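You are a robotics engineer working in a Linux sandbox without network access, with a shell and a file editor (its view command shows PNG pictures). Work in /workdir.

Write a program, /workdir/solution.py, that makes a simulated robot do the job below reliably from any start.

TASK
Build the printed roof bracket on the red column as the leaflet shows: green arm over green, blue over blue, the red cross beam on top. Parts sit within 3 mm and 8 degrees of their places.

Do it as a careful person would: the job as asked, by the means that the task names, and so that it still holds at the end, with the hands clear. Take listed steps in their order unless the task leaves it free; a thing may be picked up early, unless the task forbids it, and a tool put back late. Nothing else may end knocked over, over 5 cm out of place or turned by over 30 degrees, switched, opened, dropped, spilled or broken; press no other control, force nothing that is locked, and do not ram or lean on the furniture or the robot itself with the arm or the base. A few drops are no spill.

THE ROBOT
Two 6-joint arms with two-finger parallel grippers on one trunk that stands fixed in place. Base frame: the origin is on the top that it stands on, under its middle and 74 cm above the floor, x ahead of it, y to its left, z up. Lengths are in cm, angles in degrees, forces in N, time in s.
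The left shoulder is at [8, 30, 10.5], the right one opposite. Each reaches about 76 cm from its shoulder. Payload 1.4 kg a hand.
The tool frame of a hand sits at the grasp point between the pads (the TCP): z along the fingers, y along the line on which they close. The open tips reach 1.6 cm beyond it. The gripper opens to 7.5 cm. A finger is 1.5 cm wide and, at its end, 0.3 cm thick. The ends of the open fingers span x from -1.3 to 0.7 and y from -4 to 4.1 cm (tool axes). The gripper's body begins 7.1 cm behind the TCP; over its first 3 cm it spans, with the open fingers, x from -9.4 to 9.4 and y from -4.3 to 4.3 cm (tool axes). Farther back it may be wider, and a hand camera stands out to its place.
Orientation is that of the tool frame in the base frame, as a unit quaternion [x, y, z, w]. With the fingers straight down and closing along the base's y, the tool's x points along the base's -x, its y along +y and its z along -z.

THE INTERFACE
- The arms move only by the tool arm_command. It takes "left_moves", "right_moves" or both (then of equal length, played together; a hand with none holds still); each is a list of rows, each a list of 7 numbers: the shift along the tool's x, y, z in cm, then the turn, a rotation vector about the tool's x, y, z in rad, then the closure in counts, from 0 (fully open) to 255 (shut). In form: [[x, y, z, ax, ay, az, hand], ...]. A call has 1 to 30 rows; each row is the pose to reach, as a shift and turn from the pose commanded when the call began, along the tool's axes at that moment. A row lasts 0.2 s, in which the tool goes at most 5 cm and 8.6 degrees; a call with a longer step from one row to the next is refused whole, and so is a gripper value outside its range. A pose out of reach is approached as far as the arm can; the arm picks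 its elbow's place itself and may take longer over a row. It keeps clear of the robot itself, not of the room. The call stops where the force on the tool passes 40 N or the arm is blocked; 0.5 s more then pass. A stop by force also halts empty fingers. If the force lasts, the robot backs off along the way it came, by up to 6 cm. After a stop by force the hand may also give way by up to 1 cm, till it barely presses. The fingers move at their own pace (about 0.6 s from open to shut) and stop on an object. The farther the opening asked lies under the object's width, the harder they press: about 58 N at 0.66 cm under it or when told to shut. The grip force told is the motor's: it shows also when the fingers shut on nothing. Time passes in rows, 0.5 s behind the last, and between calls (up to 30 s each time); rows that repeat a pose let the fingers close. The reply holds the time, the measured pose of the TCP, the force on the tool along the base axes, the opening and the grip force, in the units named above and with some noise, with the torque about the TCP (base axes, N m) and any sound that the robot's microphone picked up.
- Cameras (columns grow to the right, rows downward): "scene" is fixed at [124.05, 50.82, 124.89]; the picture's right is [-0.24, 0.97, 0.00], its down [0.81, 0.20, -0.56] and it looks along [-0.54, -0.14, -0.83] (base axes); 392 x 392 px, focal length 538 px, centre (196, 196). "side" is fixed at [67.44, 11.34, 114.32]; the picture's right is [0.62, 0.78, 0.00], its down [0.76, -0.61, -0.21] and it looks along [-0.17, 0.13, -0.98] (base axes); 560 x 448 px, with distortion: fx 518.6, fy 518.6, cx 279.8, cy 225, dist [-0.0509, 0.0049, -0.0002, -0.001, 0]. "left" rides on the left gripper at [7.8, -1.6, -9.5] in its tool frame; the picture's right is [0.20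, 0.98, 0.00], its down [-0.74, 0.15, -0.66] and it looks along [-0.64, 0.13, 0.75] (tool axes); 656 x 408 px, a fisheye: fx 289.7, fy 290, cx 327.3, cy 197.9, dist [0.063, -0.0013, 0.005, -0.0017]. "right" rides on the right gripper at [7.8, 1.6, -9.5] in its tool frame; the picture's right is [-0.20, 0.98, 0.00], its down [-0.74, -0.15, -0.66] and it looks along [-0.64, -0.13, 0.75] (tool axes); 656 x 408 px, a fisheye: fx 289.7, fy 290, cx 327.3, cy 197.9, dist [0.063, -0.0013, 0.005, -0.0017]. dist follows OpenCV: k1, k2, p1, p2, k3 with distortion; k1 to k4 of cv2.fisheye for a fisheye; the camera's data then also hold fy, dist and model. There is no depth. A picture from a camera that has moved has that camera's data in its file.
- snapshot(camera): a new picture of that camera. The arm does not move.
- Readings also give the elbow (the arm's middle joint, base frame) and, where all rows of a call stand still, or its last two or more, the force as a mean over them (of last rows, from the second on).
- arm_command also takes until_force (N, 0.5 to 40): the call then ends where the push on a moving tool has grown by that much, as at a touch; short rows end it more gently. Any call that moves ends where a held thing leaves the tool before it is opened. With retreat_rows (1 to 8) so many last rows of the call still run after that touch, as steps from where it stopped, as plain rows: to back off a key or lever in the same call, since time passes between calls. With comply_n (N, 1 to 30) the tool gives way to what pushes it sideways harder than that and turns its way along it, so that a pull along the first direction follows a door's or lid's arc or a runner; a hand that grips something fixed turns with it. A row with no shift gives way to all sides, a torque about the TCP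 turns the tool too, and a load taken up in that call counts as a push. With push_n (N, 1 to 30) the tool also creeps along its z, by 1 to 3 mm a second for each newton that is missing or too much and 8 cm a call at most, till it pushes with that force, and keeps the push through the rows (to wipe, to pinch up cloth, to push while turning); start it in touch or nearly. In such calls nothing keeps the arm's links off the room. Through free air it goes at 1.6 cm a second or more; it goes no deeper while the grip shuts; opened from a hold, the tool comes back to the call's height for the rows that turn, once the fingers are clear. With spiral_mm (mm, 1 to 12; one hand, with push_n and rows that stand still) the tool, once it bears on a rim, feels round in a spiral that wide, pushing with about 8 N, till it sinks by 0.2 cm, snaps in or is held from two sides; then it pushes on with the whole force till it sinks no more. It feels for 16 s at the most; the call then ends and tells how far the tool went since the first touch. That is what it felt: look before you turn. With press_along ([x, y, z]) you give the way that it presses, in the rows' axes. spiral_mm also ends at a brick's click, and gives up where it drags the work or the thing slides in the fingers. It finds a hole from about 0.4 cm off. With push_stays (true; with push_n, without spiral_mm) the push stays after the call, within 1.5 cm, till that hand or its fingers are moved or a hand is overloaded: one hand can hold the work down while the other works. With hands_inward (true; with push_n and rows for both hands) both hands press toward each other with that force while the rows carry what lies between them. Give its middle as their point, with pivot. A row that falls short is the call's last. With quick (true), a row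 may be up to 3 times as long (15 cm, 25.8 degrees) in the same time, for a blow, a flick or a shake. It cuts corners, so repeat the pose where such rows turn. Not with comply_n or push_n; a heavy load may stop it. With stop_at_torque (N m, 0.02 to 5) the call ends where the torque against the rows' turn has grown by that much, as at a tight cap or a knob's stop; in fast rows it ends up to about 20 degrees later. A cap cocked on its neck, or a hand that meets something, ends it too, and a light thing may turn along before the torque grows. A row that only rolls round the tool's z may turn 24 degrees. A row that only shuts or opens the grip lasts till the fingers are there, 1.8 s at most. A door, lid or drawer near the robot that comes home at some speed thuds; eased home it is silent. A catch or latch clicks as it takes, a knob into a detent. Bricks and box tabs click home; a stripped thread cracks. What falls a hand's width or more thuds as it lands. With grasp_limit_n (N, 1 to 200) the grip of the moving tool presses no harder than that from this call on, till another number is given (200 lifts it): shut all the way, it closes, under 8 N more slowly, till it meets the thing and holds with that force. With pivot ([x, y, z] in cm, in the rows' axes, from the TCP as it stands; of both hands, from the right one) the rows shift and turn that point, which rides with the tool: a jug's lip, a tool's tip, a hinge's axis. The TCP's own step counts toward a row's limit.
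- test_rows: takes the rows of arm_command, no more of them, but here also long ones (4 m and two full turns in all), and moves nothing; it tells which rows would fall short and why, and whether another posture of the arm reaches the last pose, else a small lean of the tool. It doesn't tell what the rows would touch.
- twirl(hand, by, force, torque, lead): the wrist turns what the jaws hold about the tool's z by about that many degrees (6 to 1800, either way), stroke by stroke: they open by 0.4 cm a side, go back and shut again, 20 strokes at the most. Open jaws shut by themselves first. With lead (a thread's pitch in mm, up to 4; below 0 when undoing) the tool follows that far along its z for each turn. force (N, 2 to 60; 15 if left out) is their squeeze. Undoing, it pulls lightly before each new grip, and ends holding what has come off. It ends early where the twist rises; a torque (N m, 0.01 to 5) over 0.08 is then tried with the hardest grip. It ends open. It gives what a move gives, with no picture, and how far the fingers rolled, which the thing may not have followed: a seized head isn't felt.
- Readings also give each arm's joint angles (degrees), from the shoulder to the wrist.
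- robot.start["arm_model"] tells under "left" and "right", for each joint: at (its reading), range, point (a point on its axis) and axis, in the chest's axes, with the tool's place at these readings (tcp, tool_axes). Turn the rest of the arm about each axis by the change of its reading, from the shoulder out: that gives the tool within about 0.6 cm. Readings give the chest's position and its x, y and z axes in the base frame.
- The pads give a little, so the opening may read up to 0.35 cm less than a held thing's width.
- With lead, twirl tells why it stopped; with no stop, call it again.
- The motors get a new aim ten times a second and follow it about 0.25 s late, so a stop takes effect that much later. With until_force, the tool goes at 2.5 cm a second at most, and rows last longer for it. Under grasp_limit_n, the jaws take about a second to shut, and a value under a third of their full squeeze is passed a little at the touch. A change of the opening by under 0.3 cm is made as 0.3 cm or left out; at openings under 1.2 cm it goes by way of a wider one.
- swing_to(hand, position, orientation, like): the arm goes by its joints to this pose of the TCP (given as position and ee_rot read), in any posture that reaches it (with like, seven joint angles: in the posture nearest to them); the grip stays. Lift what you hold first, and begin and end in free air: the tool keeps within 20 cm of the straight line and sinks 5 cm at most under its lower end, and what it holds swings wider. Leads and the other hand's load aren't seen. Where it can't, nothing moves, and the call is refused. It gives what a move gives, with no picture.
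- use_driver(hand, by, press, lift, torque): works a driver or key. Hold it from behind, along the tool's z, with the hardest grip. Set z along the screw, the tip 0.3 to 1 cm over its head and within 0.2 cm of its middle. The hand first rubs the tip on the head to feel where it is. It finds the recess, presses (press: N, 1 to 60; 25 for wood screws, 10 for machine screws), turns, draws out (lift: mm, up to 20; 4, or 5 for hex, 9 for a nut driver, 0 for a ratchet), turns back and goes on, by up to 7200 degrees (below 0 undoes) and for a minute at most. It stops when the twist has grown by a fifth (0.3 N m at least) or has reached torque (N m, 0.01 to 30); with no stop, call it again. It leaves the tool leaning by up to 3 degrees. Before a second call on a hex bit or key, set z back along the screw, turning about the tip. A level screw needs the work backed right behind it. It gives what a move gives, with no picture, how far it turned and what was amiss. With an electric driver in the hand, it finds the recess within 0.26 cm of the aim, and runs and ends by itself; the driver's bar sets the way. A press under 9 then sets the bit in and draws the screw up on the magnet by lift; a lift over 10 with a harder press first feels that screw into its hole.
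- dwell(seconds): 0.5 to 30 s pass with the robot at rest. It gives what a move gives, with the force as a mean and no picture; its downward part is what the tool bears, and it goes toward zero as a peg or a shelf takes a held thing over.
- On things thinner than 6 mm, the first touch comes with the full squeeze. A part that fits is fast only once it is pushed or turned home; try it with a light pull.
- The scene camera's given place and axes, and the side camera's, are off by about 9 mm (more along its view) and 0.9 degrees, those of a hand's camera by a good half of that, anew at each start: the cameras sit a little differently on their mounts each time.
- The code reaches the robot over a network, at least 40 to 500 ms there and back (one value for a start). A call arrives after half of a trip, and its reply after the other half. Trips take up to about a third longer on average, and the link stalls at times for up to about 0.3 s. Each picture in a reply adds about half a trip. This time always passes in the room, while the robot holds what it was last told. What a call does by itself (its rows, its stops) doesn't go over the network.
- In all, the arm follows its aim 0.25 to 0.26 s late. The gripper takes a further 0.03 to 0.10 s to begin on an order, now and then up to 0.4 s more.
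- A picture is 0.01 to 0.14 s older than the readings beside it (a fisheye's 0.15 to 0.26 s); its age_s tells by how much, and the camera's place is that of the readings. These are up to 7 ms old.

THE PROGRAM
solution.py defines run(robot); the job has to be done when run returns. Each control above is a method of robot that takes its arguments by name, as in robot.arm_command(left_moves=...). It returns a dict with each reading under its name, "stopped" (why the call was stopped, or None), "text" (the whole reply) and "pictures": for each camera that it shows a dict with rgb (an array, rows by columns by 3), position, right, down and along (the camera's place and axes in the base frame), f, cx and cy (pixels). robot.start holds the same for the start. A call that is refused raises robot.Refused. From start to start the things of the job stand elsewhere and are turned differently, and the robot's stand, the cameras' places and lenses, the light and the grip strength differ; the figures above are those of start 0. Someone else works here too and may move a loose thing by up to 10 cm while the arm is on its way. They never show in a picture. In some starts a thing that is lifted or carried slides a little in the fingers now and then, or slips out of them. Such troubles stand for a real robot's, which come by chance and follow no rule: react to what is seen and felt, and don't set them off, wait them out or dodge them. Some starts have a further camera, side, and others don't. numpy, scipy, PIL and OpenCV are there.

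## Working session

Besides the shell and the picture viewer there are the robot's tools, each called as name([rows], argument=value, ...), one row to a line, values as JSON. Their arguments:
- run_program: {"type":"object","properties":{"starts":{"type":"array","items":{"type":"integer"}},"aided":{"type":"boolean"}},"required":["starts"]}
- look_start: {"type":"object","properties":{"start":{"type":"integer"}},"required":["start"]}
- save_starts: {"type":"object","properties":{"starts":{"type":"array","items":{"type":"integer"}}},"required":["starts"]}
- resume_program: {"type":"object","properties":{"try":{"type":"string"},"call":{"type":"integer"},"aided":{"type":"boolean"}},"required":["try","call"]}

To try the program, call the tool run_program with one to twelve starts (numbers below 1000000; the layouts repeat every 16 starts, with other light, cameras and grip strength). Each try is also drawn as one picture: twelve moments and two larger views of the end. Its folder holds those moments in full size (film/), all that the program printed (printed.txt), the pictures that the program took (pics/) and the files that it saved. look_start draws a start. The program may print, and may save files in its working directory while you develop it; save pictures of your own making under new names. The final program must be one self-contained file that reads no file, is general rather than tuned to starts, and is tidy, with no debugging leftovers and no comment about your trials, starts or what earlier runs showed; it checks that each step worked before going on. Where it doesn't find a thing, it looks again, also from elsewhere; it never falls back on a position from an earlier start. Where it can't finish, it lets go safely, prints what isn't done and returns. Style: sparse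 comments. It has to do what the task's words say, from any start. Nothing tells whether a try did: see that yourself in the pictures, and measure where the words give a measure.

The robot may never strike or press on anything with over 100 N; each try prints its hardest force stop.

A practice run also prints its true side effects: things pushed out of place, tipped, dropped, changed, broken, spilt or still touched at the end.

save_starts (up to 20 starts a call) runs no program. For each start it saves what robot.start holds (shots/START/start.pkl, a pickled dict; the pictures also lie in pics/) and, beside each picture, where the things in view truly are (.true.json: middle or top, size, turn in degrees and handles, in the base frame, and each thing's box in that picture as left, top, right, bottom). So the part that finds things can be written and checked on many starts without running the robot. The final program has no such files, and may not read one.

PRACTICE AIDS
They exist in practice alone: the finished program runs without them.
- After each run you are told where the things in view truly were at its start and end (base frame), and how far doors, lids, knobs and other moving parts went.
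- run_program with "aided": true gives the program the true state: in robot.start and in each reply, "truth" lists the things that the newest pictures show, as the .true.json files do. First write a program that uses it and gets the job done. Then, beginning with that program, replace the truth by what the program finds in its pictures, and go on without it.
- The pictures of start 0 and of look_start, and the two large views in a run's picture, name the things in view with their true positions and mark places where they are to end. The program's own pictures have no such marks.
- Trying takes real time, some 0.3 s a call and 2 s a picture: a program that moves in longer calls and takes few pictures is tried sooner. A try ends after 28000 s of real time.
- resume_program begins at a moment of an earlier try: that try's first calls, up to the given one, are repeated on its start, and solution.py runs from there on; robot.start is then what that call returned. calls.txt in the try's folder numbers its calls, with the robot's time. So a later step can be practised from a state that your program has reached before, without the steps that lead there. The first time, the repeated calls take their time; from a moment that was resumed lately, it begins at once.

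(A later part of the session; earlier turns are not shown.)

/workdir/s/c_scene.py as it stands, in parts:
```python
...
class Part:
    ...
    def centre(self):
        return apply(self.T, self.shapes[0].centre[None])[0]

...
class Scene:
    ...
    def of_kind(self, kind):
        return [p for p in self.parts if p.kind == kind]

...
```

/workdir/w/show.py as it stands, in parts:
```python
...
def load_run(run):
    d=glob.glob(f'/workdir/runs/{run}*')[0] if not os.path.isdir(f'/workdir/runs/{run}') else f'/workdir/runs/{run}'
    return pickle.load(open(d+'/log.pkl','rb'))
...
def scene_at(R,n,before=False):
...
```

```bash
cd /workdir && grep -l SWEEP runs/02[3-8]*/dev.txt | while read f; do echo $f; awk '/PICK cross|PICK long/ && $4!="0.8"{print; on=1} on&&/held/{last=$0} on&&/SWEEP/{n++} on&&/PUT/{print "     sweeps",n, last; on=0; n=0}' $f | sed 's/  */ /g' | cut -c1-150; done
```

```text
runs/023_start34/dev.txt
 75 144.2 PICK cross beam [60.24 52.68 0. ] grasp [-9.78 0. 1.76] lean 45 [ 30. 29. 100. 9. -20. -24.]
 sweeps 1 98 197.0 look n=15 held 0.87/190 [-0.5 0.6 -0.4 0.3 0.3 0.5]
 128 249.1 PICK cross beam [58.31 52.34 0. ] grasp [-9.74 0. 1.86] lean 38 [ 28. 28. 98. 18. -13. -20.]
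 sweeps 2 155 319.4 look n=15 held 0.97/183 [3.1 0.5 2.1 0.1 0.1 0.2]
 164 335.7 PICK cross beam [63.82 48.68 -0. ] grasp [-8.28 0. 1.76] lean 45 [ 25. 36. 89. 13. -20. -24.]
 sweeps 2 193 410.0 look n=15 held 0.96/204 [-0.1 0.5 -0.2 -0.0 0.3 0.1]
 225 460.8 PICK cross beam [66.15 43.17 0. ] grasp [-0. -9.78 1.76] lean 45 [-3. 50. 62. 40. 36. 47.]
 sweeps 1 247 511.2 look n=15 held 0.84/188 [0.1 0.5 -0.5 0.1 0.1 0.4]
 633 1130.7 PICK long green arm [25.88 29.07 -0. ] grasp [0.86 0. 2.04] lean 22 [ -5. -16. 142. 41. 17. 52.]
 sweeps 0 247 511.2 look n=15 held 0.84/188 [0.1 0.5 -0.5 0.1 0.1 0.4]
 664 1172.8 PICK long blue arm [29.9 22.63 -0.01] grasp [-9.7 0. 1.96] lean 30 [-50. -4. 133. 54. 27. 92.]
 sweeps 0 247 511.2 look n=15 held 0.84/188 [0.1 0.5 -0.5 0.1 0.1 0.4]
 818 1399.0 PICK cross beam [64.71 49.71 -0.02] grasp [-0. -3.74 1.86] lean 38 [ 23. 57. 49. 41. -19. -28.]
 sweeps 0 247 511.2 look n=15 held 0.84/188 [0.1 0.5 -0.5 0.1 0.1 0.4]
runs/023_start37/dev.txt
 75 139.5 PICK cross beam [59.49 51.39 -0.02] grasp [0. 9.74 1.86] lean 38 [ 29. 31. 93. 21. -16. -25.]
 sweeps 1 94 184.1 look n=15 held 0.94/182 [0.3 0.6 -1.5 0.1 0.0 0.3] B:0.60/15
 125 238.6 PICK cross beam [63.99 47.44 0. ] grasp [0. 9.78 1.76] lean 45 [ 23. 31. 97. 7. -14. -16.]
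 sweeps 2 154 309.0 look n=15 held 0.86/191 [-0.8 0.3 -0.6 -0.2 0.3 0.1]
 186 361.3 PICK cross beam [60.22 52.39 0.03] grasp [0. 8.28 1.76] lean 45 [ 26. 29. 101. 4. -8. -9.]
 sweeps 3 224 458.6 look n=15 held 0.98/210 [-0.1 0.5 -0.8 -0.0 -0.1 0.2]
 473 828.6 PICK long green arm [25.1 25.75 0. ] grasp [-2.14 0. 2.04] lean 23 [-24. -18. 143. 46. 21. 69.]
 sweeps 0 224 458.6 look n=15 held 0.98/210 [-0.1 0.5 -0.8 -0.0 -0.1 0.2]
 508 874.9 PICK long blue arm [26.94 20.7 -0. ] grasp [-9.64 0. 2.04] lean 22 [-53. -8. 135. 54. 22. 95.]
 sweeps 0 224 458.6 look n=15 held 0.98/210 [-0.1 0.5 -0.8 -0.0 -0.1 0.2]
 663 1102.8 PICK cross beam [62.46 41.34 0. ] grasp [-3.74 0. 1.86] lean 37 [ 2. 57. 46. 54. 33. 54.]
 sweeps 0 224 458.6 look n=15 held 0.98/210 [-0.1 0.5 -0.8 -0.0 -0.1 0.2]
runs/023_start40/dev.txt
 76 165.6 PICK cross beam [58.15 45.15 -0. ] grasp [-8.28 0. 1.76] lean 45 [ 18. 20. 115. -2. -6. -5.]
 sweeps 2 105 256.9 look n=15 held 0.88/206 [-0.7 0.5 -0.5 0.0 4.0 0.2] P:0.00/99 B:0.62/32
 522 1166.2 PICK long green arm [15.68 17.88 -0.01] grasp [-0.8 0. 1.96] lean 30 [-39. -30. 151. 46. -30. -69.]
 sweeps 0 105 256.9 look n=15 held 0.88/206 [-0.7 0.5 -0.5 0.0 4.0 0.2] P:0.00/99 B:0.62/32
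runs/023_start41/dev.txt
 84 159.1 PICK cross beam [55.13 20.77 -0. ] grasp [-8.24 0. 1.86] lean 38 [-15. 16. 116. 11. 8. 7.]
 sweeps 1 104 204.7 look n=15 held 0.89/204 [-0.8 0.4 -0.5 -0.1 4.0 0.1] B:0.58/26
 136 257.3 PICK cross beam [20.66 -5.53 -0.01] grasp [-9.74 0. 1.86] lean 38 [-44. 13. 117. 41. -37. -78.]
 sweeps 2 167 356.0 look n=15 held 0.97/180 [-1.2 0.4 -1.1 0.0 5.3 0.1]
 197 411.9 PICK cross beam [20.13 -6.21 -0.01] grasp [-9.78 0. 1.76] lean 45 [-42. 8. 125. 29. -43. -70.]
 sweeps 1 219 485.9 look n=15 held 0.98/184 [-0.8 0.4 -0.7 0.0 2.3 0.2] B:0.68/19
 496 907.1 PICK long green arm [25.87 19.12 0.01] grasp [0.86 0. 2.04] lean 22 [-31. -7. 135. 46. 21. 71.]
 sweeps 0 219 485.9 look n=15 held 0.98/184 [-0.8 0.4 -0.7 0.0 2.3 0.2] B:0.68/19
runs/023_start46/dev.txt
 79 153.2 PICK cross beam [60.04 44.25 0. ] grasp [-8.24 0. 1.86] lean 38 [ 19. 28. 98. 16. -10. -14.]
 sweeps 1 101 210.7 look n=15 held 0.86/209 [-0.2 0.5 -0.3 0.1 0.3 0.3] LB:0.43/28
 131 263.9 PICK cross beam [62.75 41.17 0. ] grasp [-8.28 0. 1.76] lean 45 [ 15. 28. 103. 3. -9. -8.]
 sweeps 2 159 343.7 look n=15 held 0.94/193 [0.4 0.5 -1.0 -0.0 0.4 0.1] B:0.56/16
 415 785.7 PICK long green arm [22.56 23.28 0. ] grasp [-2.14 0. 2.04] lean 22 [-35. -19. 143. 52. 23. 85.]
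 sweeps 0 159 343.7 look n=15 held 0.94/193 [0.4 0.5 -1.0 -0.0 0.4 0.1] B:0.56/16
 446 830.7 PICK long blue arm [25. 19.29 -0.02] grasp [-9.57 0. 2.12] lean 15 [-54. -8. 134. 54. 15. 101.]
 sweeps 0 159 343.7 look n=15 held 0.94/193 [0.4 0.5 -1.0 -0.0 0.4 0.1] B:0.56/16
 596 1069.2 PICK cross beam [64.51 49.31 -0.02] grasp [-5.28 0. 1.76] lean 45 [19. 41. 81. 11. -2. -2.]
 sweeps 0 159 343.7 look n=15 held 0.94/193 [0.4 0.5 -1.0 -0.0 0.4 0.1] B:0.56/16
runs/024_start38/dev.txt
 155 260.9 PICK cross beam [71.11 61.36 -0.01] grasp [-8.28 0. 1.76] lean 45 [25. 62. 43. 28. 0. -3.]
 sweeps 1 178 311.7 look n=15 held 0.98/208 [-0.4 0.5 -0.5 0.1 2.8 0.2] B:0.67/45
 417 661.9 PICK long green arm [16.07 23.87 -0.02] grasp [0.93 0. 2.12] lean 15 [-26. -35. 151. 54. 11. 56.]
 sweeps 0 178 311.7 look n=15 held 0.98/208 [-0.4 0.5 -0.5 0.1 2.8 0.2] B:0.67/45
 447 702.4 PICK long blue arm [26.47 19.13 0.01] grasp [8.26 0. 1.86] lean 37 [-23. -5. 137. 27. 31. 55.]
 sweeps 0 178 311.7 look n=15 held 0.98/208 [-0.4 0.5 -0.5 0.1 2.8 0.2] B:0.67/45
 620 928.6 PICK cross beam [59.7 52.58 0.02] grasp [-3.7 0. 1.96] lean 30 [ 27. 55. 48. 51. -19. -38.]
 sweeps 0 178 311.7 look n=15 held 0.98/208 [-0.4 0.5 -0.5 0.1 2.8 0.2] B:0.67/45
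runs/024_start40/dev.txt
 82 175.4 PICK cross beam [55.11 43.59 -0. ] grasp [-8.28 0. 1.76] lean 45 [ 21. 14. 122. -3. -14. -14.]
 sweeps 2 112 261.1 look n=15 held 0.80/205 [0.4 0.5 -0.0 0.0 0.4 0.2] B:0.65/34 B:0.49/35
 380 714.1 PICK long green arm [15.72 17.88 -0.02] grasp [-0.86 0. 2.04] lean 23 [-47. -28. 149. 46. -22. -61.]
 sweeps 0 112 261.1 look n=15 held 0.80/205 [0.4 0.5 -0.0 0.0 0.4 0.2] B:0.65/34 B:0.49/35
 411 768.0 PICK long blue arm [31.07 14.26 -0.01] grasp [-9.64 0. 2.04] lean 22 [-55. 9. 117. 54. 21. 100.]
 sweeps 0 112 261.1 look n=15 held 0.80/205 [0.4 0.5 -0.0 0.0 0.4 0.2] B:0.65/34 B:0.49/35
 597 1074.6 PICK cross beam [57.51 46.03 -0. ] grasp [-3.74 0. 1.86] lean 37 [ 21. 33. 90. 18. -13. -16.]
 sweeps 0 112 261.1 look n=15 held 0.80/205 [0.4 0.5 -0.0 0.0 0.4 0.2] B:0.65/34 B:0.49/35
runs/024_start41/dev.txt
 78 146.8 PICK cross beam [57.06 47.88 0. ] grasp [-9.7 0. 1.96] lean 30 [ 21. 26. 99. 25. -5. -13.]
 sweeps 1 101 192.2 look n=15 held 0.98/101 [0.2 0.4 -0.2 -0.0 0.1 0.1]
 181 329.0 PICK cross beam [62.93 46.43 0. ] grasp [-9.78 0. 1.76] lean 45 [ 19. 27. 104. 3. -7. -10.]
 sweeps 3 221 419.9 look n=15 held 0.96/185 [-0.0 0.5 -0.6 0.0 0.3 0.3]
 491 816.2 PICK long green arm [25.86 19.12 -0. ] grasp [-2.14 0. 2.04] lean 22 [-39. -7. 135. 49. 22. 80.]
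 sweeps 0 221 419.9 look n=15 held 0.96/185 [-0.0 0.5 -0.6 0.0 0.3 0.3]
 524 858.5 PICK long blue arm [32.19 9.44 0.02] grasp [-9.7 0. 1.96] lean 30 [-61. -1. 130. 38. 27. 63.]
 sweeps 0 221 419.9 look n=15 held 0.96/185 [-0.0 0.5 -0.6 0.0 0.3 0.3]
 717 1132.5 PICK cross beam [19.37 -7.88 -0. ] grasp [-3.7 0. 1.96] lean 30 [-62. 17. 110. 34. -25. -54.]
 sweeps 0 221 419.9 look n=15 held 0.96/185 [-0.0 0.5 -0.6 0.0 0.3 0.3]
runs/024_start44/dev.txt
 79 159.2 PICK cross beam [59.34 52.67 -0.01] grasp [-8.28 0. 1.76] lean 45 [ 31. 31. 97. 10. -23. -24.]
 sweeps 1 101 211.0 look n=15 held 0.75/217 [0.3 0.4 -0.6 -0.0 0.1 0.2] B:0.64/44 B:0.69/29 B:0.60/30 B:0.64/28
 111 229.3 PICK cross beam [60.8 55.79 0. ] grasp [-9.7 0. 2.26] lean 30 [26. 39. 77. 33. -6. -8.]
 sweeps 1 133 285.0 look n=15 held 0.98/178 [-2.1 0.3 -1.6 -0.1 4.4 0.1] P:0.68/175
 384 713.5 PICK long green arm [20.65 25.98 0. ] grasp [-2.14 0. 2.04] lean 23 [-31. -23. 146. 58. 19. 96.]
 sweeps 0 133 285.0 look n=15 held 0.98/178 [-2.1 0.3 -1.6 -0.1 4.4 0.1] P:0.68/175
 422 768.8 PICK long blue arm [30.92 21.83 0. ] grasp [-8.9 0. 2.05] lean -22 [-62. 7. 129. 50. 17. -70.]
 sweeps 0 133 285.0 look n=15 held 0.98/178 [-2.1 0.3 -1.6 -0.1 4.4 0.1] P:0.68/175
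 598 1051.5 PICK cross beam [60.35 52.26 -0.02] grasp [-3.7 0. 1.96] lean 30 [ 24. 51. 56. 43. -12. -18.]
 sweeps 0 133 285.0 look n=15 held 0.98/178 [-2.1 0.3 -1.6 -0.1 4.4 0.1] P:0.68/175
 658 1158.6 PICK cross beam [31.7 20.8 -0.01] grasp [-3.7 0. 1.96] lean 30 [-26. -17. 146. 23. 8. 20.]
 sweeps 0 133 285.0 look n=15 held 0.98/178 [-2.1 0.3 -1.6 -0.1 4.4 0.1] P:0.68/175
 724 1267.1 PICK cross beam [30.55 18.31 -0. ] grasp [-3.7 0. 2.26] lean 30 [-36. -15. 143. 28. 16. 36.]
 sweeps 0 133 285.0 look n=15 held 0.98/178 [-2.1 0.3 -1.6 -0.1 4.4 0.1] P:0.68/175
 789 1373.7 PICK cross beam [30.29 19.07 -0.01] grasp [-3.7 0. 1.96] lean 30 [-34. -17. 145. 26. 13. 31.]
 sweeps 0 133 285.0 look n=15 held 0.98/178 [-2.1 0.3 -1.6 -0.1 4.4 0.1] P:0.68/175
 854 1480.3 PICK cross beam [31.85 14.82 -0. ] grasp [-0. -5.2 1.96] lean 30 [-43. -9. 139. 29. 18. 44.]
 sweeps 0 133 285.0 look n=15 held 0.98/178 [-2.1 0.3 -1.6 -0.1 4.4 0.1] P:0.68/175
 917 1589.7 PICK cross beam [30.97 20.78 -0.01] grasp [-0. -3.64 2.04] lean 22 [-24. -13. 141. 30. 4. 18.]
 sweeps 0 133 285.0 look n=15 held 0.98/178 [-2.1 0.3 -1.6 -0.1 4.4 0.1] P:0.68/175
 982 1699.1 PICK cross beam [30.18 20.8 -0.01] grasp [-3.64 0. 2.04] lean 22 [ -9. -2. 130. 46. -25. -78.]
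 sweeps 0 133 285.0 look n=15 held 0.98/178 [-2.1 0.3 -1.6 -0.1 4.4 0.1] P:0.68/175
1045 1809.8 PICK cross beam [28.61 15.58 -0. ] grasp [-0. -5.24 1.86] lean 37 [-57. 7. 123. 57. 33. 102.]
 sweeps 0 133 285.0 look n=15 held 0.98/178 [-2.1 0.3 -1.6 -0.1 4.4 0.1] P:0.68/175
1105 1913.2 PICK cross beam [31.72 14.61 0. ] grasp [ 5.14 -0. 2.04] lean 22 [-44. 6. 122. 48. 18. 79.]
 sweeps 0 133 285.0 look n=15 held 0.98/178 [-2.1 0.3 -1.6 -0.1 4.4 0.1] P:0.68/175
1164 2013.1 PICK cross beam [30.21 18.73 -0. ] grasp [ 3.7 -0. 1.96] lean 30 [-37. -14. 143. 29. 18. 42.]
 sweeps 0 133 285.0 look n=15 held 0.98/178 [-2.1 0.3 -1.6 -0.1 4.4 0.1] P:0.68/175
1228 2120.2 PICK cross beam [30.77 19.07 -0.01] grasp [ 3.74 -0. 1.86] lean 37 [-34. -24. 152. 17. 14. 24.]
 sweeps 0 133 285.0 look n=15 held 0.98/178 [-2.1 0.3 -1.6 -0.1 4.4 0.1] P:0.68/175
1292 2225.2 PICK cross beam [30.64 21.68 -0. ] grasp [ 5.2 -0. 1.96] lean 30 [-24. -26. 151. 25. 4. 12.]
 sweeps 0 133 285.0 look n=15 held 0.98/178 [-2.1 0.3 -1.6 -0.1 4.4 0.1] P:0.68/175
1351 2325.3 PICK cross beam [29.13 17.9 -0. ] grasp [ 5.2 -0. 1.96] lean 30 [-33. -26. 151. 25. 5. 14.]
 sweeps 0 133 285.0 look n=15 held 0.98/178 [-2.1 0.3 -1.6 -0.1 4.4 0.1] P:0.68/175
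runs/024_start47/dev.txt
 57 112.2 PICK cross beam [67.2 52.57 0.01] grasp [-8.24 0. 1.86] lean 38 [ 22. 49. 63. 28. -5. -11.]
 sweeps 1 81 167.7 look n=15 held 0.92/190 [-0.1 0.6 -0.7 0.2 0.2 0.5] P:0.60/40
 91 187.4 PICK cross beam [63.15 49.66 -0. ] grasp [-9.74 0. 1.86] lean 37 [16. 33. 91. 16. 8. 7.]
 sweeps 1 115 243.5 look n=15 held 0.95/158 [0.5 0.5 -0.4 0.2 0.4 0.4]
 152 305.0 PICK cross beam [61.92 44.15 -0. ] grasp [-9.74 0. 1.86] lean 38 [ 20. 30. 95. 17. -12. -19.]
 sweeps 1 174 363.6 look n=15 held 0.98/112 [-0.1 0.5 0.1 0.4 -0.1 0.2]
 460 824.0 PICK long green arm [21.34 27.06 -0.01] grasp [-2.14 0. 2.04] lean 22 [-25. -27. 148. 52. 24. 79.]
 sweeps 0 174 363.6 look n=15 held 0.98/112 [-0.1 0.5 0.1 0.4 -0.1 0.2]
 499 877.8 PICK long blue arm [35.96 11.41 -0. ] grasp [-9.7 0. 1.96] lean 30 [-54. 25. 98. 62. 31. 105.]
 sweeps 0 174 363.6 look n=15 held 0.98/112 [-0.1 0.5 0.1 0.4 -0.1 0.2]
 664 1132.0 PICK cross beam [61.81 46.74 0.01] grasp [-3.7 0. 1.96] lean 30 [15. 49. 60. 37. 5. 5.]
 sweeps 0 174 363.6 look n=15 held 0.98/112 [-0.1 0.5 0.1 0.4 -0.1 0.2]
runs/025_start44/dev.txt
 90 182.4 PICK cross beam [59.33 52.69 -0. ] grasp [-8.28 0. 1.76] lean 45 [ 30. 31. 98. 10. -23. -24.]
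 sweeps 1 112 234.3 look n=15 held 0.86/212 [-0.6 0.5 -0.8 0.1 0.2 0.3] B:0.53/17
 122 252.8 PICK cross beam [59.36 52.83 0.01] grasp [-8.28 0. 1.76] lean 45 [ 29. 29. 100. 8. -19. -19.]
 sweeps 1 146 311.9 look n=15 held 0.98/218 [-0.1 0.4 -0.2 -0.1 0.0 0.1]
 391 707.4 PICK long green arm [20.66 25.98 -0.01] grasp [-2.14 0. 2.04] lean 22 [-30. -23. 146. 58. 19. 96.]
 428 791.5 PICK long green arm [20.24 25.54 -0.01] grasp [-2.14 0. 2.04] lean 22 [-32. -22. 146. 59. 19. 98.]
 sweeps 0 407 732.1 SETBACK stopped in row 9 (left hand): the held thing left the tool; the commanded pose is now the measured one
 467 849.0 PICK long blue arm [30.94 21.83 -0. ] grasp [-8.9 0. 2.05] lean -22 [-62. 7. 129. 50. 17. -70.]
 sweeps 0 407 732.1 SETBACK stopped in row 9 (left hand): the held thing left the tool; the commanded pose is now the measured one
 663 1161.7 PICK cross beam [61.95 55.61 -0.03] grasp [-3.7 0. 1.96] lean 30 [24. 60. 39. 49. -5. -5.]
 sweeps 0 407 732.1 SETBACK stopped in row 9 (left hand): the held thing left the tool; the commanded pose is now the measured one
runs/025_start45/dev.txt
 99 209.0 PICK cross beam [ 62.65 -51.71 -0.04] grasp [0. 8.28 2.06] lean 45 [-13. 33. 93. 10. -24. -22.]
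 sweeps 1 123 270.2 look n=15 held 0.97/204 [0.1 -0.4 -0.0 -0.3 0.1 -0.3]
 155 325.5 PICK cross beam [30.92 0.22 0.01] grasp [-8.24 0. 2.16] lean 37 [ 29. 11. 118. 34. 34. 70.]
 sweeps 2 188 413.1 look n=15 held 0.98/211 [-0.2 -0.3 -0.4 0.1 -0.2 -0.2]
 465 826.9 PICK long green arm [ 22.78 -26.61 0.02] grasp [ 2.14 -0. 2.04] lean 23 [ 24. -27. 149. 46. -23. -66.]
 sweeps 0 188 413.1 look n=15 held 0.98/211 [-0.2 -0.3 -0.4 0.1 -0.2 -0.2]
 493 863.6 PICK long blue arm [ 29.73 -23.63 0.02] grasp [ 9.57 -0. 2.12] lean 15 [ 35. -13. 139. 45. -16. -71.]
 sweeps 0 188 413.1 look n=15 held 0.98/211 [-0.2 -0.3 -0.4 0.1 -0.2 -0.2]
 667 1097.3 PICK cross beam [33.39 2.33 -0.02] grasp [2.36 0. 2.04] lean 22 [ 48. 35. 80. 56. -24. -77.]
 sweeps 0 188 413.1 look n=15 held 0.98/211 [-0.2 -0.3 -0.4 0.1 -0.2 -0.2]
runs/025_start48/dev.txt
 77 135.8 PICK cross beam [60.14 51.98 -0.01] grasp [0. 8.28 1.76] lean 45 [ 31. 33. 93. 11. -26. -26.]
 sweeps 
 104 196.3 PICK cross beam [58.26 51.9 0.01] grasp [0. 8.24 1.86] lean 37 [ 26. 29. 95. 15. -12. -13.]
 sweeps 2 137 259.5 look n=15 held 0.93/214 [1.1 0.5 0.1 0.0 0.1 0.1]
 170 309.8 PICK cross beam [58.65 51.05 -0. ] grasp [0. 9.74 2.16] lean 38 [ 30. 29. 94. 19. -20. -25.]
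 sweeps 1 194 356.7 look n=15 held 0.85/190 [-0.6 0.5 -0.2 0.4 0.2 0.2] B:0.60/50 B:0.47/19
 499 782.7 PICK long green arm [18.19 22.86 -0.01] grasp [0.86 0. 2.04] lean 22 [-33. -32. 150. 46. 17. 58.]
 sweeps 0 194 356.7 look n=15 held 0.85/190 [-0.6 0.5 -0.2 0.4 0.2 0.2] B:0.60/50 B:0.47/19
 533 825.8 PICK long blue arm [30.94 19.25 -0.01] grasp [-9.64 0. 2.04] lean 22 [-47. 8. 118. 56. 19. 108.]
 sweeps 0 194 356.7 look n=15 held 0.85/190 [-0.6 0.5 -0.2 0.4 0.2 0.2] B:0.60/50 B:0.47/19
 695 1045.4 PICK cross beam [60.17 55.14 -0.02] grasp [0. 3.7 1.96] lean 30 [26. 54. 51. 42. -6. -7.]
 sweeps 0 194 356.7 look n=15 held 0.85/190 [-0.6 0.5 -0.2 0.4 0.2 0.2] B:0.60/50 B:0.47/19
runs/025_start49/dev.txt
 125 240.8 PICK cross beam [61.36 46.6 0. ] grasp [-9.78 0. 1.76] lean 45 [ 21. 24. 108. 1. -12. -13.]
 sweeps 1 147 292.0 look n=15 held 0.99/186 [-0.2 0.6 0.2 0.3 0.1 0.2]
 455 801.2 PICK long green arm [26.37 14.52 -0. ] grasp [ 2.14 -0. 2.04] lean 22 [ -29. 5. 123. 56. -22. -107.]
 sweeps 0 147 292.0 look n=15 held 0.99/186 [-0.2 0.6 0.2 0.3 0.1 0.2]
< truncated lines 172-323 >
 377 756.8 PICK long green arm [18.24 22.91 0. ] grasp [-2.07 0. 2.12] lean 15 [-36. -32. 150. 52. 11. 61.]
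 sweeps 0 137 316.8 look n=15 held 0.76/187 [-0.8 0.5 -0.7 0.2 0.3 0.5]
 412 816.3 PICK long blue arm [30.95 19.31 0.01] grasp [-9.64 0. 2.04] lean 22 [-47. 8. 118. 56. 19. 108.]
 sweeps 0 137 316.8 look n=15 held 0.76/187 [-0.8 0.5 -0.7 0.2 0.3 0.5]
 589 1132.4 PICK cross beam [57.05 53.62 -0.01] grasp [0. 3.64 2.04] lean 23 [ 27. 54. 48. 53. -11. -23.]
 sweeps 0 137 316.8 look n=15 held 0.76/187 [-0.8 0.5 -0.7 0.2 0.3 0.5]
runs/026_start65/dev.txt
 138 261.6 PICK cross beam [61.24 46.45 0.01] grasp [-9.78 0. 1.76] lean 45 [ 21. 25. 108. 1. -12. -13.]
 166 318.7 PICK cross beam [65.18 45.74 -0.01] grasp [-9.74 0. 1.86] lean 38 [ 18. 36. 87. 19. -9. -13.]
 sweeps 2 187 366.8 look n=15 held 0.99/168 [-0.1 0.6 -0.2 0.3 0.2 0.4]
 451 748.6 PICK long green arm [26.36 14.55 0.01] grasp [ 2.14 -0. 2.04] lean 22 [ -29. 4. 123. 56. -22. -107.]
 sweeps 0 187 366.8 look n=15 held 0.99/168 [-0.1 0.6 -0.2 0.3 0.2 0.4]
 485 799.3 PICK long blue arm [25.42 27.53 0.01] grasp [-9.57 0. 2.12] lean 15 [-35. -23. 145. 53. 14. 79.]
 sweeps 0 187 366.8 look n=15 held 0.99/168 [-0.1 0.6 -0.2 0.3 0.2 0.4]
 666 1076.0 PICK cross beam [63.71 48.15 0.01] grasp [-3.7 0. 1.96] lean 30 [16. 56. 47. 44. 2. 2.]
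 sweeps 0 187 366.8 look n=15 held 0.99/168 [-0.1 0.6 -0.2 0.3 0.2 0.4]
runs/026_start72/dev.txt
 79 170.6 PICK cross beam [56.4 45.13 -0. ] grasp [-8.28 0. 1.76] lean 45 [ 20. 17. 119. -4. -9. -8.]
 sweeps 2 111 269.7 look n=15 held 0.96/196 [-0.3 0.5 0.2 0.2 0.1 0.3]
 121 295.8 PICK cross beam [61.65 46.63 0.01] grasp [-9.7 0. 2.26] lean 30 [18. 33. 87. 27. -4. -5.]
 sweeps 1 141 361.3 look n=15 held 0.98/166 [-0.7 0.5 -1.2 0.2 -0.0 0.3] B:0.61/31
 399 823.9 PICK long green arm [15.7 17.9 -0.01] grasp [ 2.07 -0. 2.12] lean 15 [-45. -28. 148. 51. -15. -65.]
 sweeps 0 141 361.3 look n=15 held 0.98/166 [-0.7 0.5 -1.2 0.2 -0.0 0.3] B:0.61/31
 432 879.4 PICK long blue arm [31.04 14.28 0.01] grasp [-9.64 0. 2.04] lean 22 [-55. 9. 117. 54. 21. 100.]
 sweeps 0 141 361.3 look n=15 held 0.98/166 [-0.7 0.5 -1.2 0.2 -0.0 0.3] B:0.61/31
 597 1169.7 PICK cross beam [61.25 46.06 0. ] grasp [-3.74 0. 1.86] lean 38 [15. 40. 79. 20. 1. 3.]
 sweeps 0 141 361.3 look n=15 held 0.98/166 [-0.7 0.5 -1.2 0.2 -0.0 0.3] B:0.61/31
runs/027_start63/dev.txt
 63 114.6 PICK cross beam [67.12 52.36 0.02] grasp [-8.24 0. 1.86] lean 38 [ 22. 47. 65. 27. -5. -11.]
 sweeps 1 87 165.6 look n=15 held 0.77/208 [0.0 0.5 -0.2 0.3 0.3 0.4] B:0.57/21
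 98 182.8 PICK cross beam [62.43 47.58 0.01] grasp [-9.74 0. 1.86] lean 37 [18. 30. 95. 14. -1. -5.]
 sweeps 2 131 256.1 look n=15 held 0.76/178 [-1.2 0.4 0.5 0.3 0.0 0.4]
 165 307.6 PICK cross beam [59.28 44.7 0.02] grasp [-9.78 0. 1.76] lean 45 [ 22. 21. 113. 0. -13. -16.]
 sweeps 1 186 361.8 look n=15 held 0.97/186 [-0.8 0.4 0.0 0.2 0.1 0.4]
 456 742.0 PICK long green arm [21.37 27.08 -0.01] grasp [-2.14 0. 2.04] lean 22 [-25. -27. 147. 52. 24. 78.]
 sweeps 0 186 361.8 look n=15 held 0.97/186 [-0.8 0.4 0.0 0.2 0.1 0.4]
 493 789.1 PICK long blue arm [35.94 11.43 0.01] grasp [-3.1 0. 2.26] lean 30 [-44. 21. 103. 55. 32. 93.]
 sweeps 0 186 361.8 look n=15 held 0.97/186 [-0.8 0.4 0.0 0.2 0.1 0.4]
 666 1032.0 PICK cross beam [63.45 49.22 0. ] grasp [-3.14 0. 1.86] lean 38 [17. 49. 63. 27. 8. 7.]
 sweeps 0 186 361.8 look n=15 held 0.97/186 [-0.8 0.4 0.0 0.2 0.1 0.4]
runs/027_start68/dev.txt
 81 149.3 PICK cross beam [59.57 53.97 0. ] grasp [-8.24 0. 1.86] lean 38 [ 29. 35. 86. 20. -17. -25.]
 sweeps 1 106 211.9 look n=15 held 0.97/199 [-0.8 0.3 -0.1 0.1 -0.0 0.4]
 117 227.7 PICK cross beam [56.4 52.28 0. ] grasp [-0. -8.28 1.76] lean 45 [ 6. 56. 48. 63. 42. 74.]
 sweeps 1 138 281.5 look n=15 held 1.00/200 [-0.3 0.3 0.7 -0.2 0.1 0.0]
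 176 341.9 PICK cross beam [55.72 54.43 0.01] grasp [-0. -9.78 1.76] lean 45 [ 30. 20. 114. -1. -12. -14.]
 sweeps 1 198 396.1 look n=15 held 0.88/189 [-0.3 0.4 -0.3 -0.3 0.3 0.5]
 234 462.5 PICK cross beam [55.53 53.63 -0. ] grasp [-0. -9.78 1.76] lean 45 [ 7. 44. 71. 46. 40. 64.]
 sweeps 2 268 549.0 look n=15 held 0.97/194 [0.5 0.5 -0.3 -0.1 0.0 0.3]
 523 936.2 PICK long green arm [25.29 36. 0.01] grasp [-2.07 0. 2.12] lean 15 [ 13. -17. 142. 41. 7. 35.]
 sweeps 0 268 549.0 look n=15 held 0.97/194 [0.5 0.5 -0.3 -0.1 0.0 0.3]
 554 979.0 PICK long blue arm [24.87 20.48 0.01] grasp [-3.04 0. 2.34] lean 23 [-39. -13. 138. 48. 19. 75.]
 sweeps 0 268 549.0 look n=15 held 0.97/194 [0.5 0.5 -0.3 -0.1 0.0 0.3]
 738 1254.3 PICK cross beam [60.16 40.8 0.02] grasp [ 3.1 -0. 1.96] lean 30 [ 5. 52. 53. 52. 21. 43.]
 sweeps 0 268 549.0 look n=15 held 0.97/194 [0.5 0.5 -0.3 -0.1 0.0 0.3]
runs/027_start73/dev.txt
 111 198.4 PICK cross beam [54.98 48.24 0. ] grasp [-8.28 0. 1.76] lean 45 [ 24. 17. 119. -1. -10. -14.]
 sweeps 4 159 333.9 look n=15 held 0.99/202 [0.1 0.4 -0.1 -0.0 0.1 0.3] B:0.66/38
 476 823.8 PICK long green arm [25.87 19.17 0.02] grasp [-2.14 0. 2.04] lean 22 [-39. -7. 135. 49. 22. 79.]
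 sweeps 0 159 333.9 look n=15 held 0.99/202 [0.1 0.4 -0.1 -0.0 0.1 0.3] B:0.66/38
 506 866.6 PICK long blue arm [32.18 9.5 0.02] grasp [-3.1 0. 2.26] lean 30 [-49. 4. 125. 33. 24. 49.]
 sweeps 0 159 333.9 look n=15 held 0.99/202 [0.1 0.4 -0.1 -0.0 0.1 0.3] B:0.66/38
 678 1120.1 PICK cross beam [56.75 47.77 -0.02] grasp [-3.7 0. 1.96] lean 30 [ 20. 38. 80. 32. -3. -10.]
 sweeps 0 159 333.9 look n=15 held 0.99/202 [0.1 0.4 -0.1 -0.0 0.1 0.3] B:0.66/38
runs/027_start79/dev.txt
 85 189.2 PICK cross beam [67.09 52.34 0.02] grasp [-8.28 0. 1.76] lean 45 [ 23. 42. 79. 11. -7. -10.]
 sweeps 1 110 261.1 look n=15 held 0.98/207 [1.0 0.4 -0.6 0.2 0.2 0.3]
 403 819.9 PICK long green arm [21.36 27.05 0. ] grasp [-2.14 0. 2.04] lean 22 [-26. -27. 148. 52. 24. 79.]
 sweeps 0 110 261.1 look n=15 held 0.98/207 [1.0 0.4 -0.6 0.2 0.2 0.3]
 440 885.8 PICK long blue arm [35.95 11.41 0.02] grasp [-3.1 0. 2.26] lean 30 [-44. 21. 103. 55. 32. 93.]
 sweeps 0 110 261.1 look n=15 held 0.98/207 [1.0 0.4 -0.6 0.2 0.2 0.3]
 608 1211.0 PICK cross beam [63.01 49.57 -0.01] grasp [-5.24 0. 1.86] lean 38 [17. 43. 74. 22. 6. 5.]
 sweeps 0 110 261.1 look n=15 held 0.98/207 [1.0 0.4 -0.6 0.2 0.2 0.3]
runs/028_start80/dev.txt
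 80 142.9 PICK cross beam [59.93 51.88 0.01] grasp [0. 8.28 1.76] lean 45 [ 31. 32. 94. 11. -26. -26.]
 sweeps 2 111 212.2 look n=15 held 0.96/202 [-0.8 0.5 -0.4 0.2 0.4 0.5]
 146 264.4 PICK cross beam [55.8 53.48 -0. ] grasp [0. 9.74 2.16] lean 37 [ 8. 52. 53. 61. 35. 75.]
 sweeps 1 170 312.8 look n=15 held 0.96/181 [1.3 0.3 0.8 -0.3 0.3 0.1] B:0.64/44 B:0.55/29 B:0.70/23
 416 661.8 PICK long green arm [18.2 22.86 0. ] grasp [-2.07 0. 2.12] lean 15 [-36. -32. 150. 52. 11. 62.]
 sweeps 0 170 312.8 look n=15 held 0.96/181 [1.3 0.3 0.8 -0.3 0.3 0.1] B:0.64/44 B:0.55/29 B:0.70/23
 446 701.8 PICK long blue arm [30.92 19.24 0.01] grasp [-3.04 0. 2.34] lean 22 [-34. 4. 122. 51. 20. 94.]
 sweeps 0 170 312.8 look n=15 held 0.96/181 [1.3 0.3 0.8 -0.3 0.3 0.1] B:0.64/44 B:0.55/29 B:0.70/23
 604 937.5 PICK cross beam [54.58 52.86 -0.01] grasp [0. 3.04 2.04] lean 22 [ 26. 47. 62. 46. -8. -16.]
 sweeps 0 170 312.8 look n=15 held 0.96/181 [1.3 0.3 0.8 -0.3 0.3 0.1] B:0.64/44 B:0.55/29 B:0.70/23
runs/028_start81/dev.txt
 129 213.0 PICK cross beam [61.28 46.49 0.01] grasp [-9.78 0. 1.76] lean 45 [ 21. 24. 108. 1. -12. -13.]
 sweeps 1 152 259.6 look n=15 held 0.99/190 [-0.3 0.3 -0.4 0.2 -0.0 0.3]
 413 608.3 PICK long green arm [26.38 14.57 0.01] grasp [0.86 0. 2.04] lean 22 [-40. 1. 127. 49. 22. 85.]
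 sweeps 0 152 259.6 look n=15 held 0.99/190 [-0.3 0.3 -0.4 0.2 -0.0 0.3]
 450 654.6 PICK long blue arm [25.44 27.54 0.01] grasp [-3.04 0. 2.34] lean 22 [-21. -22. 145. 46. 20. 63.]
 sweeps 0 152 259.6 look n=15 held 0.99/190 [-0.3 0.3 -0.4 0.2 -0.0 0.3]
 615 871.0 PICK cross beam [60.76 47.06 0.01] grasp [-3.1 0. 1.96] lean 30 [17. 48. 63. 37. 1. -1.]
 sweeps 0 152 259.6 look n=15 held 0.99/190 [-0.3 0.3 -0.4 0.2 -0.0 0.3]
runs/028_start82/dev.txt
 77 133.8 PICK cross beam [57.25 58.23 -0. ] grasp [-8.28 0. 1.76] lean 45 [12. 60. 42. 63. 42. 65.]
 sweeps 1 101 180.8 look n=15 held 0.90/223 [2.7 0.5 2.1 -0.2 -0.1 0.6] B:0.69/36 B:0.49/39 B:0.50/40
 134 230.0 PICK cross beam [57.84 59.47 0.01] grasp [-9.78 0. 1.76] lean 45 [ 36. 30. 99. 8. -18. -22.]
 sweeps 2 167 298.0 look n=15 held 0.99/195 [0.6 0.4 0.2 0.1 0.4 0.2]
 178 314.0 PICK cross beam [58.64 60.29 -0. ] grasp [-9.64 0. 2.04] lean 23 [ 36. 56. 45. 61. -14. -41.]
 sweeps 2 208 379.4 look n=15 held 0.98/123 [-0.8 0.4 -1.8 0.0 0.1 0.2]
 244 432.4 PICK cross beam [58.04 60.74 0. ] grasp [-9.74 0. 1.86] lean 38 [ 37. 36. 84. 25. -16. -25.]
 sweeps 3 286 521.0 look n=15 held 0.96/184 [-0.5 0.4 0.4 0.0 -0.1 0.2]
 577 942.7 PICK long green arm [25.92 29.07 0. ] grasp [0.86 0. 2.04] lean 22 [ -6. -16. 142. 42. 17. 52.]
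 sweeps 0 286 521.0 look n=15 held 0.96/184 [-0.5 0.4 0.4 0.0 -0.1 0.2]
 609 984.6 PICK long blue arm [29.96 22.62 0.01] grasp [-3.14 0. 2.16] lean 38 [-39. -6. 136. 45. 35. 79.]
 sweeps 0 286 521.0 look n=15 held 0.96/184 [-0.5 0.4 0.4 0.0 -0.1 0.2]
 780 1225.8 PICK cross beam [58.82 57.26 0. ] grasp [0. 3.14 1.86] lean 38 [ 33. 55. 50. 45. -26. -41.]
 sweeps 0 286 521.0 look n=15 held 0.96/184 [-0.5 0.4 0.4 0.0 -0.1 0.2]
runs/028_start84/dev.txt
 81 146.8 PICK cross beam [59.55 53.93 0. ] grasp [-8.28 0. 1.76] lean 45 [ 31. 31. 97. 7. -21. -24.]
 sweeps 1 107 205.1 look n=15 held 0.82/203 [1.1 0.5 -0.8 0.0 0.3 0.4] B:0.61/38
 118 223.6 PICK cross beam [56.37 52.23 0. ] grasp [-0. -8.28 1.76] lean 45 [ 6. 56. 49. 63. 42. 74.]
runs/028_start85/dev.txt
 80 147.5 PICK cross beam [59.22 51.24 0.01] grasp [0. 9.74 1.86] lean 38 [ 29. 31. 94. 20. -17. -25.]
 sweeps 1 103 198.0 look n=15 held 0.89/169 [-0.3 0.3 -0.3 -0.1 0.3 0.2] B:0.59/49
 139 254.2 PICK cross beam [63.24 47.59 0.01] grasp [0. 9.78 1.76] lean 45 [ 23. 30. 99. 6. -14. -16.]
 sweeps 2 170 324.8 look n=15 held 0.89/180 [-0.6 0.5 0.9 0.1 0.0 0.6] B:0.68/28
 203 377.9 PICK cross beam [63.01 50.88 0. ] grasp [0. 8.28 1.76] lean 45 [ 25. 34. 92. 8. -12. -14.]
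 sweeps 3 244 476.7 look n=15 held 1.00/198 [-0.8 0.5 -0.1 -0.0 2.2 0.3]
 523 915.1 PICK long green arm [25.09 25.79 0.01] grasp [0.86 0. 2.04] lean 23 [-15. -16. 142. 42. 20. 60.]
 sweeps 0 244 476.7 look n=15 held 1.00/198 [-0.8 0.5 -0.1 -0.0 2.2 0.3]
 555 960.2 PICK long blue arm [26.93 20.76 0.01] grasp [-3.04 0. 2.34] lean 22 [-36. -9. 135. 48. 22. 77.]
 sweeps 0 244 476.7 look n=15 held 1.00/198 [-0.8 0.5 -0.1 -0.0 2.2 0.3]
 783 1316.4 PICK cross beam [65.11 43.13 -0. ] grasp [0. 3.14 1.86] lean 38 [ 18. 58. 45. 44. -22. -34.]
 sweeps 0 244 476.7 look n=15 held 1.00/198 [-0.8 0.5 -0.1 -0.0 2.2 0.3]
runs/028_start87/dev.txt
 94 172.1 PICK cross beam [66.27 63.96 -0.01] grasp [-9.78 0. 1.76] lean 45 [32. 48. 68. 18. -9. -7.]
 sweeps 2 127 252.0 look n=15 held 0.96/185 [0.3 0.5 -0.1 0.1 0.3 0.4]
 394 634.1 PICK long green arm [26.02 26.95 0.01] grasp [-2.14 0. 2.04] lean 23 [-19. -18. 143. 45. 18. 64.]
 sweeps 0 127 252.0 look n=15 held 0.96/185 [0.3 0.5 -0.1 0.1 0.3 0.4]
 427 678.6 PICK long blue arm [28.65 23.83 -0. ] grasp [-3.14 0. 2.16] lean 38 [-38. -11. 140. 44. 35. 81.]
 sweeps 0 127 252.0 look n=15 held 0.96/185 [0.3 0.5 -0.1 0.1 0.3 0.4]
 587 908.6 PICK cross beam [61.84 55.95 0.01] grasp [0. 3.18 1.76] lean 45 [ 32. 59. 45. 42. -34. -39.]
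 sweeps 0 127 252.0 look n=15 held 0.96/185 [0.3 0.5 -0.1 0.1 0.3 0.4]
runs/028_start88/dev.txt
 82 174.6 PICK cross beam [55.47 43.7 0. ] grasp [-8.28 0. 1.76] lean 45 [ 21. 16. 120. -2. -14. -13.]
 118 260.9 PICK cross beam [63.76 45.89 0.01] grasp [-9.78 0. 1.76] lean 45 [ 20. 29. 100. 4. -14. -14.]
 sweeps 2 150 352.5 look n=15 held 0.97/192 [-0.0 0.4 -0.8 -0.0 0.5 0.2] B:0.67/33 B:0.65/34 B:0.67/36 B:0.68/25
 438 846.2 PICK long green arm [15.68 17.91 -0.01] grasp [-0.86 0. 2.04] lean 23 [-47. -28. 149. 47. -22. -62.]
 sweeps 0 150 352.5 look n=15 held 0.97/192 [-0.0 0.4 -0.8 -0.0 0.5 0.2] B:0.67/33 B:0.65/34 B:0.67/36 B:0.68/25
 475 908.0 PICK long blue arm [31. 14.3 0.01] grasp [-3.04 0. 2.34] lean 22 [-42. 7. 119. 49. 21. 86.]
 sweeps 0 150 352.5 look n=15 held 0.97/192 [-0.0 0.4 -0.8 -0.0 0.5 0.2] B:0.67/33 B:0.65/34 B:0.67/36 B:0.68/25
 626 1175.4 PICK cross beam [56.01 44.93 0. ] grasp [-3.74 0. 1.86] lean 38 [18. 29. 98. 13. -6. -7.]
 sweeps 0 150 352.5 look n=15 held 0.97/192 [-0.0 0.4 -0.8 -0.0 0.5 0.2] B:0.67/33 B:0.65/34 B:0.67/36 B:0.68/25
runs/028_start92/dev.txt
 82 144.6 PICK cross beam [59.17 52.69 0.01] grasp [-8.28 0. 1.76] lean 45 [ 31. 30. 98. 10. -23. -24.]
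 sweeps 1 107 194.8 look n=15 held 0.94/205 [-0.3 0.4 -0.8 0.3 0.0 0.4] B:0.63/43
 118 212.3 PICK cross beam [61.53 53.15 0.01] grasp [-9.7 0. 2.26] lean 30 [ 26. 39. 77. 34. -10. -15.]
 sweeps 1 140 260.7 look n=15 held 0.97/119 [-0.3 0.3 -1.6 0.1 0.4 0.3]
 442 703.4 PICK long green arm [20.7 26.02 0. ] grasp [0.86 0. 2.04] lean 22 [-19. -24. 147. 55. 19. 84.]
 sweeps 0 140 260.7 look n=15 held 0.97/119 [-0.3 0.3 -1.6 0.1 0.4 0.3]
 474 745.8 PICK long blue arm [30.94 21.88 0.01] grasp [-3.1 0. 2.26] lean 30 [-34. -2. 131. 46. 26. 79.]
 sweeps 0 140 260.7 look n=15 held 0.97/119 [-0.3 0.3 -1.6 0.1 0.4 0.3]
 657 995.7 PICK cross beam [60.6 52.42 0. ] grasp [-3.1 0. 1.96] lean 30 [ 25. 58. 43. 52. -17. -29.]
 sweeps 0 140 260.7 look n=15 held 0.97/119 [-0.3 0.3 -1.6 0.1 0.4 0.3]
runs/028_start93/dev.txt
 78 155.6 PICK cross beam [ 61.86 -50.81 0.02] grasp [0. 8.24 1.86] lean 38 [-14. 37. 82. 22. -20. -23.]
 sweeps 1 103 224.4 look n=15 held 0.98/206 [-0.1 -0.3 -1.2 0.2 -0.1 0.1] B:0.56/36
 382 661.0 PICK long green arm [ 22.6 -26.47 0.01] grasp [ 2.14 -0. 2.04] lean 23 [ 24. -27. 148. 47. -23. -67.]
 sweeps 0 103 224.4 look n=15 held 0.98/206 [-0.1 -0.3 -1.2 0.2 -0.1 0.1] B:0.56/36
 416 713.6 PICK long blue arm [ 29.49 -23.47 0.02] grasp [ 3.04 -0. 2.34] lean 23 [ 25. -10. 136. 39. -22. -60.]
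 sweeps 0 103 224.4 look n=15 held 0.98/206 [-0.1 -0.3 -1.2 0.2 -0.1 0.1] B:0.56/36
 584 975.9 PICK cross beam [ 60.14 -55.07 0.01] grasp [0. 3.14 1.86] lean 38 [-31. 52. 56. 36. 18. 31.]
 sweeps 0 103 224.4 look n=15 held 0.98/206 [-0.1 -0.3 -1.2 0.2 -0.1 0.1] B:0.56/36
runs/028_start94/dev.txt
 100 193.6 PICK cross beam [59.97 44.17 0. ] grasp [-9.74 0. 1.86] lean 38 [ 20. 26. 102. 15. -11. -15.]
 sweeps 1 125 244.2 look n=15 held 0.81/176 [-0.3 0.3 0.0 0.1 0.2 0.4]
 158 290.1 PICK cross beam [61.77 42.97 0.02] grasp [-8.28 0. 1.76] lean 45 [ 18. 27. 104. 4. -11. -11.]
 sweeps 2 188 363.5 look n=15 held 0.97/213 [-0.4 0.4 0.4 0.1 0.0 0.2]
 461 734.6 PICK long green arm [22.55 23.31 0.01] grasp [-2.14 0. 2.04] lean 23 [-35. -19. 143. 52. 23. 85.]
 sweeps 0 188 363.5 look n=15 held 0.97/213 [-0.4 0.4 0.4 0.1 0.0 0.2]
 498 781.7 PICK long blue arm [24.99 19.31 -0. ] grasp [-3.04 0. 2.34] lean 23 [-43. -9. 135. 51. 23. 89.]
 sweeps 0 188 363.5 look n=15 held 0.97/213 [-0.4 0.4 0.4 0.1 0.0 0.2]
 667 1009.6 PICK cross beam [64.49 49.98 -0.02] grasp [-5.28 0. 1.76] lean 45 [15. 42. 79. 13. 13. 13.]
 sweeps 0 188 363.5 look n=15 held 0.97/213 [-0.4 0.4 0.4 0.1 0.0 0.2]
```

```bash
cd /workdir/w && cat > gf.py <<'E'
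from show import *
for run in ['013_start2','013_start4','014_start0','014_start3','016_start14','016_start9','018_start21','018_start30','019_start18','019_start24','019_start25','028_start84']:
    st,LOG,ST,leaf,h=load_run(run)
    out=[]
    for i,(n,kw,r) in enumerate(LOG):
        if kw.get('grasp_limit_n') and isinstance(r,dict):
            nxt=[l[2] for l in LOG[i+1:i+3] if isinstance(l[2],dict) and h+'_grasp_force' in l[2]][:1]
            out.append('%.1f:%.0f/%.0f'%(r[h+'_finger_gap'],r[h+'_grasp_force'],nxt[0][h+'_grasp_force'] if nxt else -1))
    print(run,set(l[1].get('grasp_limit_n') for l in LOG),*out[:7])
st,LOG,ST,leaf,h=load_run('028_start84')
for i in range(126,140):
    n,kw,r=LOG[i]
    t=[x for x in r.get('truth',[]) if 'cross' in str(x.get('name'))]
    print(i,n,r.get('time_s'),r.get(h+'_finger_gap'),r.get(h+'_grasp_force'),r.get(h+'_position'),r.get(h+'_wrist_force'),[(x.get('middle'),x.get('tilt')) for x in t])
print(t)
E
python gf.py
```

```text
013_start2 {None, 40} 2.9:41/40 2.9:40/40 0.0:28/28 2.9:40/40 0.0:28/28 0.0:21/21 3.0:41/41
013_start4 {None, 40} 3.0:36/37 2.9:33/34 1.7:37/37 2.9:34/33 0.0:43/43 0.0:31/30 0.0:24/23
014_start0 {None, 40} 3.0:35/35 3.0:35/35 0.0:44/45 3.0:35/34 0.0:26/25 3.0:35/35 5.6:35/35
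014_start3 {None, 40} 3.0:33/33 3.0:33/33 2.9:33/33 5.6:33/30 1.7:33/33 1.7:37/37 1.7:36/36
016_start14 {None, 40} 0.0:40/40 0.0:29/30 0.0:30/30 0.0:29/30 0.0:30/29 0.0:29/30 0.0:29/30
016_start9 {None, 40} 0.0:32/33 0.0:33/33 0.0:34/33 0.0:34/33 0.0:33/33 0.0:34/33 0.0:34/33
018_start21 {None, 40} 3.0:36/35 3.0:36/35 0.0:46/46 2.9:36/36 0.0:46/46 3.0:35/36 1.8:35/35
018_start30 {None, 40} 3.0:40/40 2.9:40/40 0.0:40/39 2.9:40/40 1.8:36/36 0.0:39/40 0.0:29/30
019_start18 {None, 40} 2.9:40/40 2.9:40/40 1.8:35/36 2.9:40/41 2.9:40/40 2.9:40/40 1.8:35/35
019_start24 {None, 40} 2.9:34/34 1.8:33/33 1.8:34/34 3.0:33/33 2.9:38/38
019_start25 {None, 40} 3.0:35/35 1.8:35/35 1.8:34/35 1.8:35/35 1.8:35/35 3.0:34/34
028_start84 {None, 40} 3.0:34/34 2.9:33/33 1.8:34/34 1.8:33/31
126 snapshot None None None None None [(None, 0)]
127 arm_command 246.7 3.56 0.0 [56.81, 43.92, 1.62] [1.6, 0.6, -0.3] [(None, 0)]
128 arm_command 247.8 3.56 0.1 [56.8, 43.97, 1.62] [2.4, -0.3, 1.4] [(None, 0)]
129 arm_command 248.9 3.56 0.1 [56.79, 44.01, 1.74] [-0.6, -0.7, 0.4] [(None, 0)]
130 arm_command 250.9 1.78 33.2 [56.93, 44.01, 2.12] [2.2, -0.2, 1.9] [(None, 0)]
131 arm_command 253.8 1.73 31.0 [56.71, 43.99, 8.21] [-5.2, 0.0, -1.6] [(None, 15)]
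132 arm_command 260.8 1.73 31.1 [68.79, 40.27, 8.22] [-1.3, -0.2, -0.2] [(None, 17)]
133 snapshot None None None None None [(None, 17)]
134 arm_command 263.6 1.73 30.9 [57.25, 32.67, 19.15] [2.5, 1.2, -0.9] [(None, 38)]
135 snapshot None None None None None [(None, 38)]
136 arm_command 268.2 1.73 31.0 [52.47, 17.59, 24.32] [0.9, -1.0, -0.1] [(None, 34)]
137 snapshot None None None None None [(None, 34)]
138 arm_command 273.2 1.73 31.3 [44.74, 22.46, 22.51] [-2.3, -1.1, -3.6] [(None, 43)]
139 snapshot None None None None None [(None, 43)]
[{'name': 'cross beam', 'centre': [48.5, 18.3, 15.0], 'size': [21.6, 21.6, 2.0], 'yaw': -40.0, 'tilt': 43, 'foot_top_z': [4.9, 25.2]}]
```

```bash
cd /workdir/w && cat > gf2.py <<'E'
from show import *
R=load_run('028_start84');st,LOG,ST,leaf,h=R
np.set_printoptions(precision=1,suppress=True)
seen={}
for i in range(0,len(LOG)):
    r=LOG[i][2]
    if isinstance(r,dict):
        for x in r.get('truth',[]):
            if 'block' in x['name']:
                k=(tuple(x['centre']),x.get('tilt'))
                if seen.get(x['name'])!=k and i>120: print(i,x['name'],k)
                seen[x['name']]=k
print(seen)
for n in (127,136,138,178):
    sc,q,g=scene_at(R,n);print(n,[p.centre()[:2] for p in sc.of_kind('block')])
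E
python gf2.py | cut -c1-700 | tail -22; python show.py 028_start84 136 138 140 142 -s 0.9; ls -t *.png | head -1
```

```text
175 bearing block ((75.3, 52.5, 1.1), 0)
176 bearing block ((30.3, 3.8, 1.1), 0)
176 bearing block ((27.3, -5.3, 1.1), 0)
176 bearing block ((38.6, 7.9, 1.1), 0)
176 bearing block ((47.1, 10.9, 1.1), 0)
176 bearing block ((74.2, 29.7, 1.1), 0)
176 bearing block ((17.2, 5.5, 1.1), 0)
176 bearing block ((67.0, 31.6, 1.1), 0)
176 bearing block ((75.3, 52.5, 1.1), 0)
177 bearing block ((30.3, 3.8, 1.1), 0)
177 bearing block ((27.3, -5.3, 1.1), 0)
177 bearing block ((38.6, 7.9, 1.1), 0)
177 bearing block ((47.1, 10.9, 1.1), 0)
177 bearing block ((74.2, 29.7, 1.1), 0)
177 bearing block ((17.2, 5.5, 1.1), 0)
177 bearing block ((67.0, 31.6, 1.1), 0)
177 bearing block ((75.3, 52.5, 1.1), 0)
{'cap block': ((25.7, 10.1, 1.5), 0), 'bearing block': ((75.3, 52.5, 1.1), 0)}
127 [array([74.2, 53.2]), array([74.2, 42.5]), array([16.4,  5.5]), array([67.4, 31.4]), array([46.3, 11.3]), array([26.7, -5.1]), array([29.5,  4.1]), array([37.9,  8.2])]
136 [array([74.2, 53.2]), array([16.4,  5.5]), array([66.1, 32.1]), array([46.3, 11.3]), array([26.6, -5.1]), array([29.5,  4.1]), array([37.9,  8.2])]
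138 [array([74.2, 53.2]), array([16.4,  5.5]), array([66.1, 32.1]), array([46.3, 11.3]), array([26.6, -5.1]), array([29.5,  4.1]), array([37.9,  8.2])]
178 [array([74.1, 53.2]), array([16.4,  5.5]), array([66.1, 32.2]), array([46.3, 11.3]), array([26.6, -5.1]), array([29.5,  4. ]), array([37.8,  8.1])]
a.png
```

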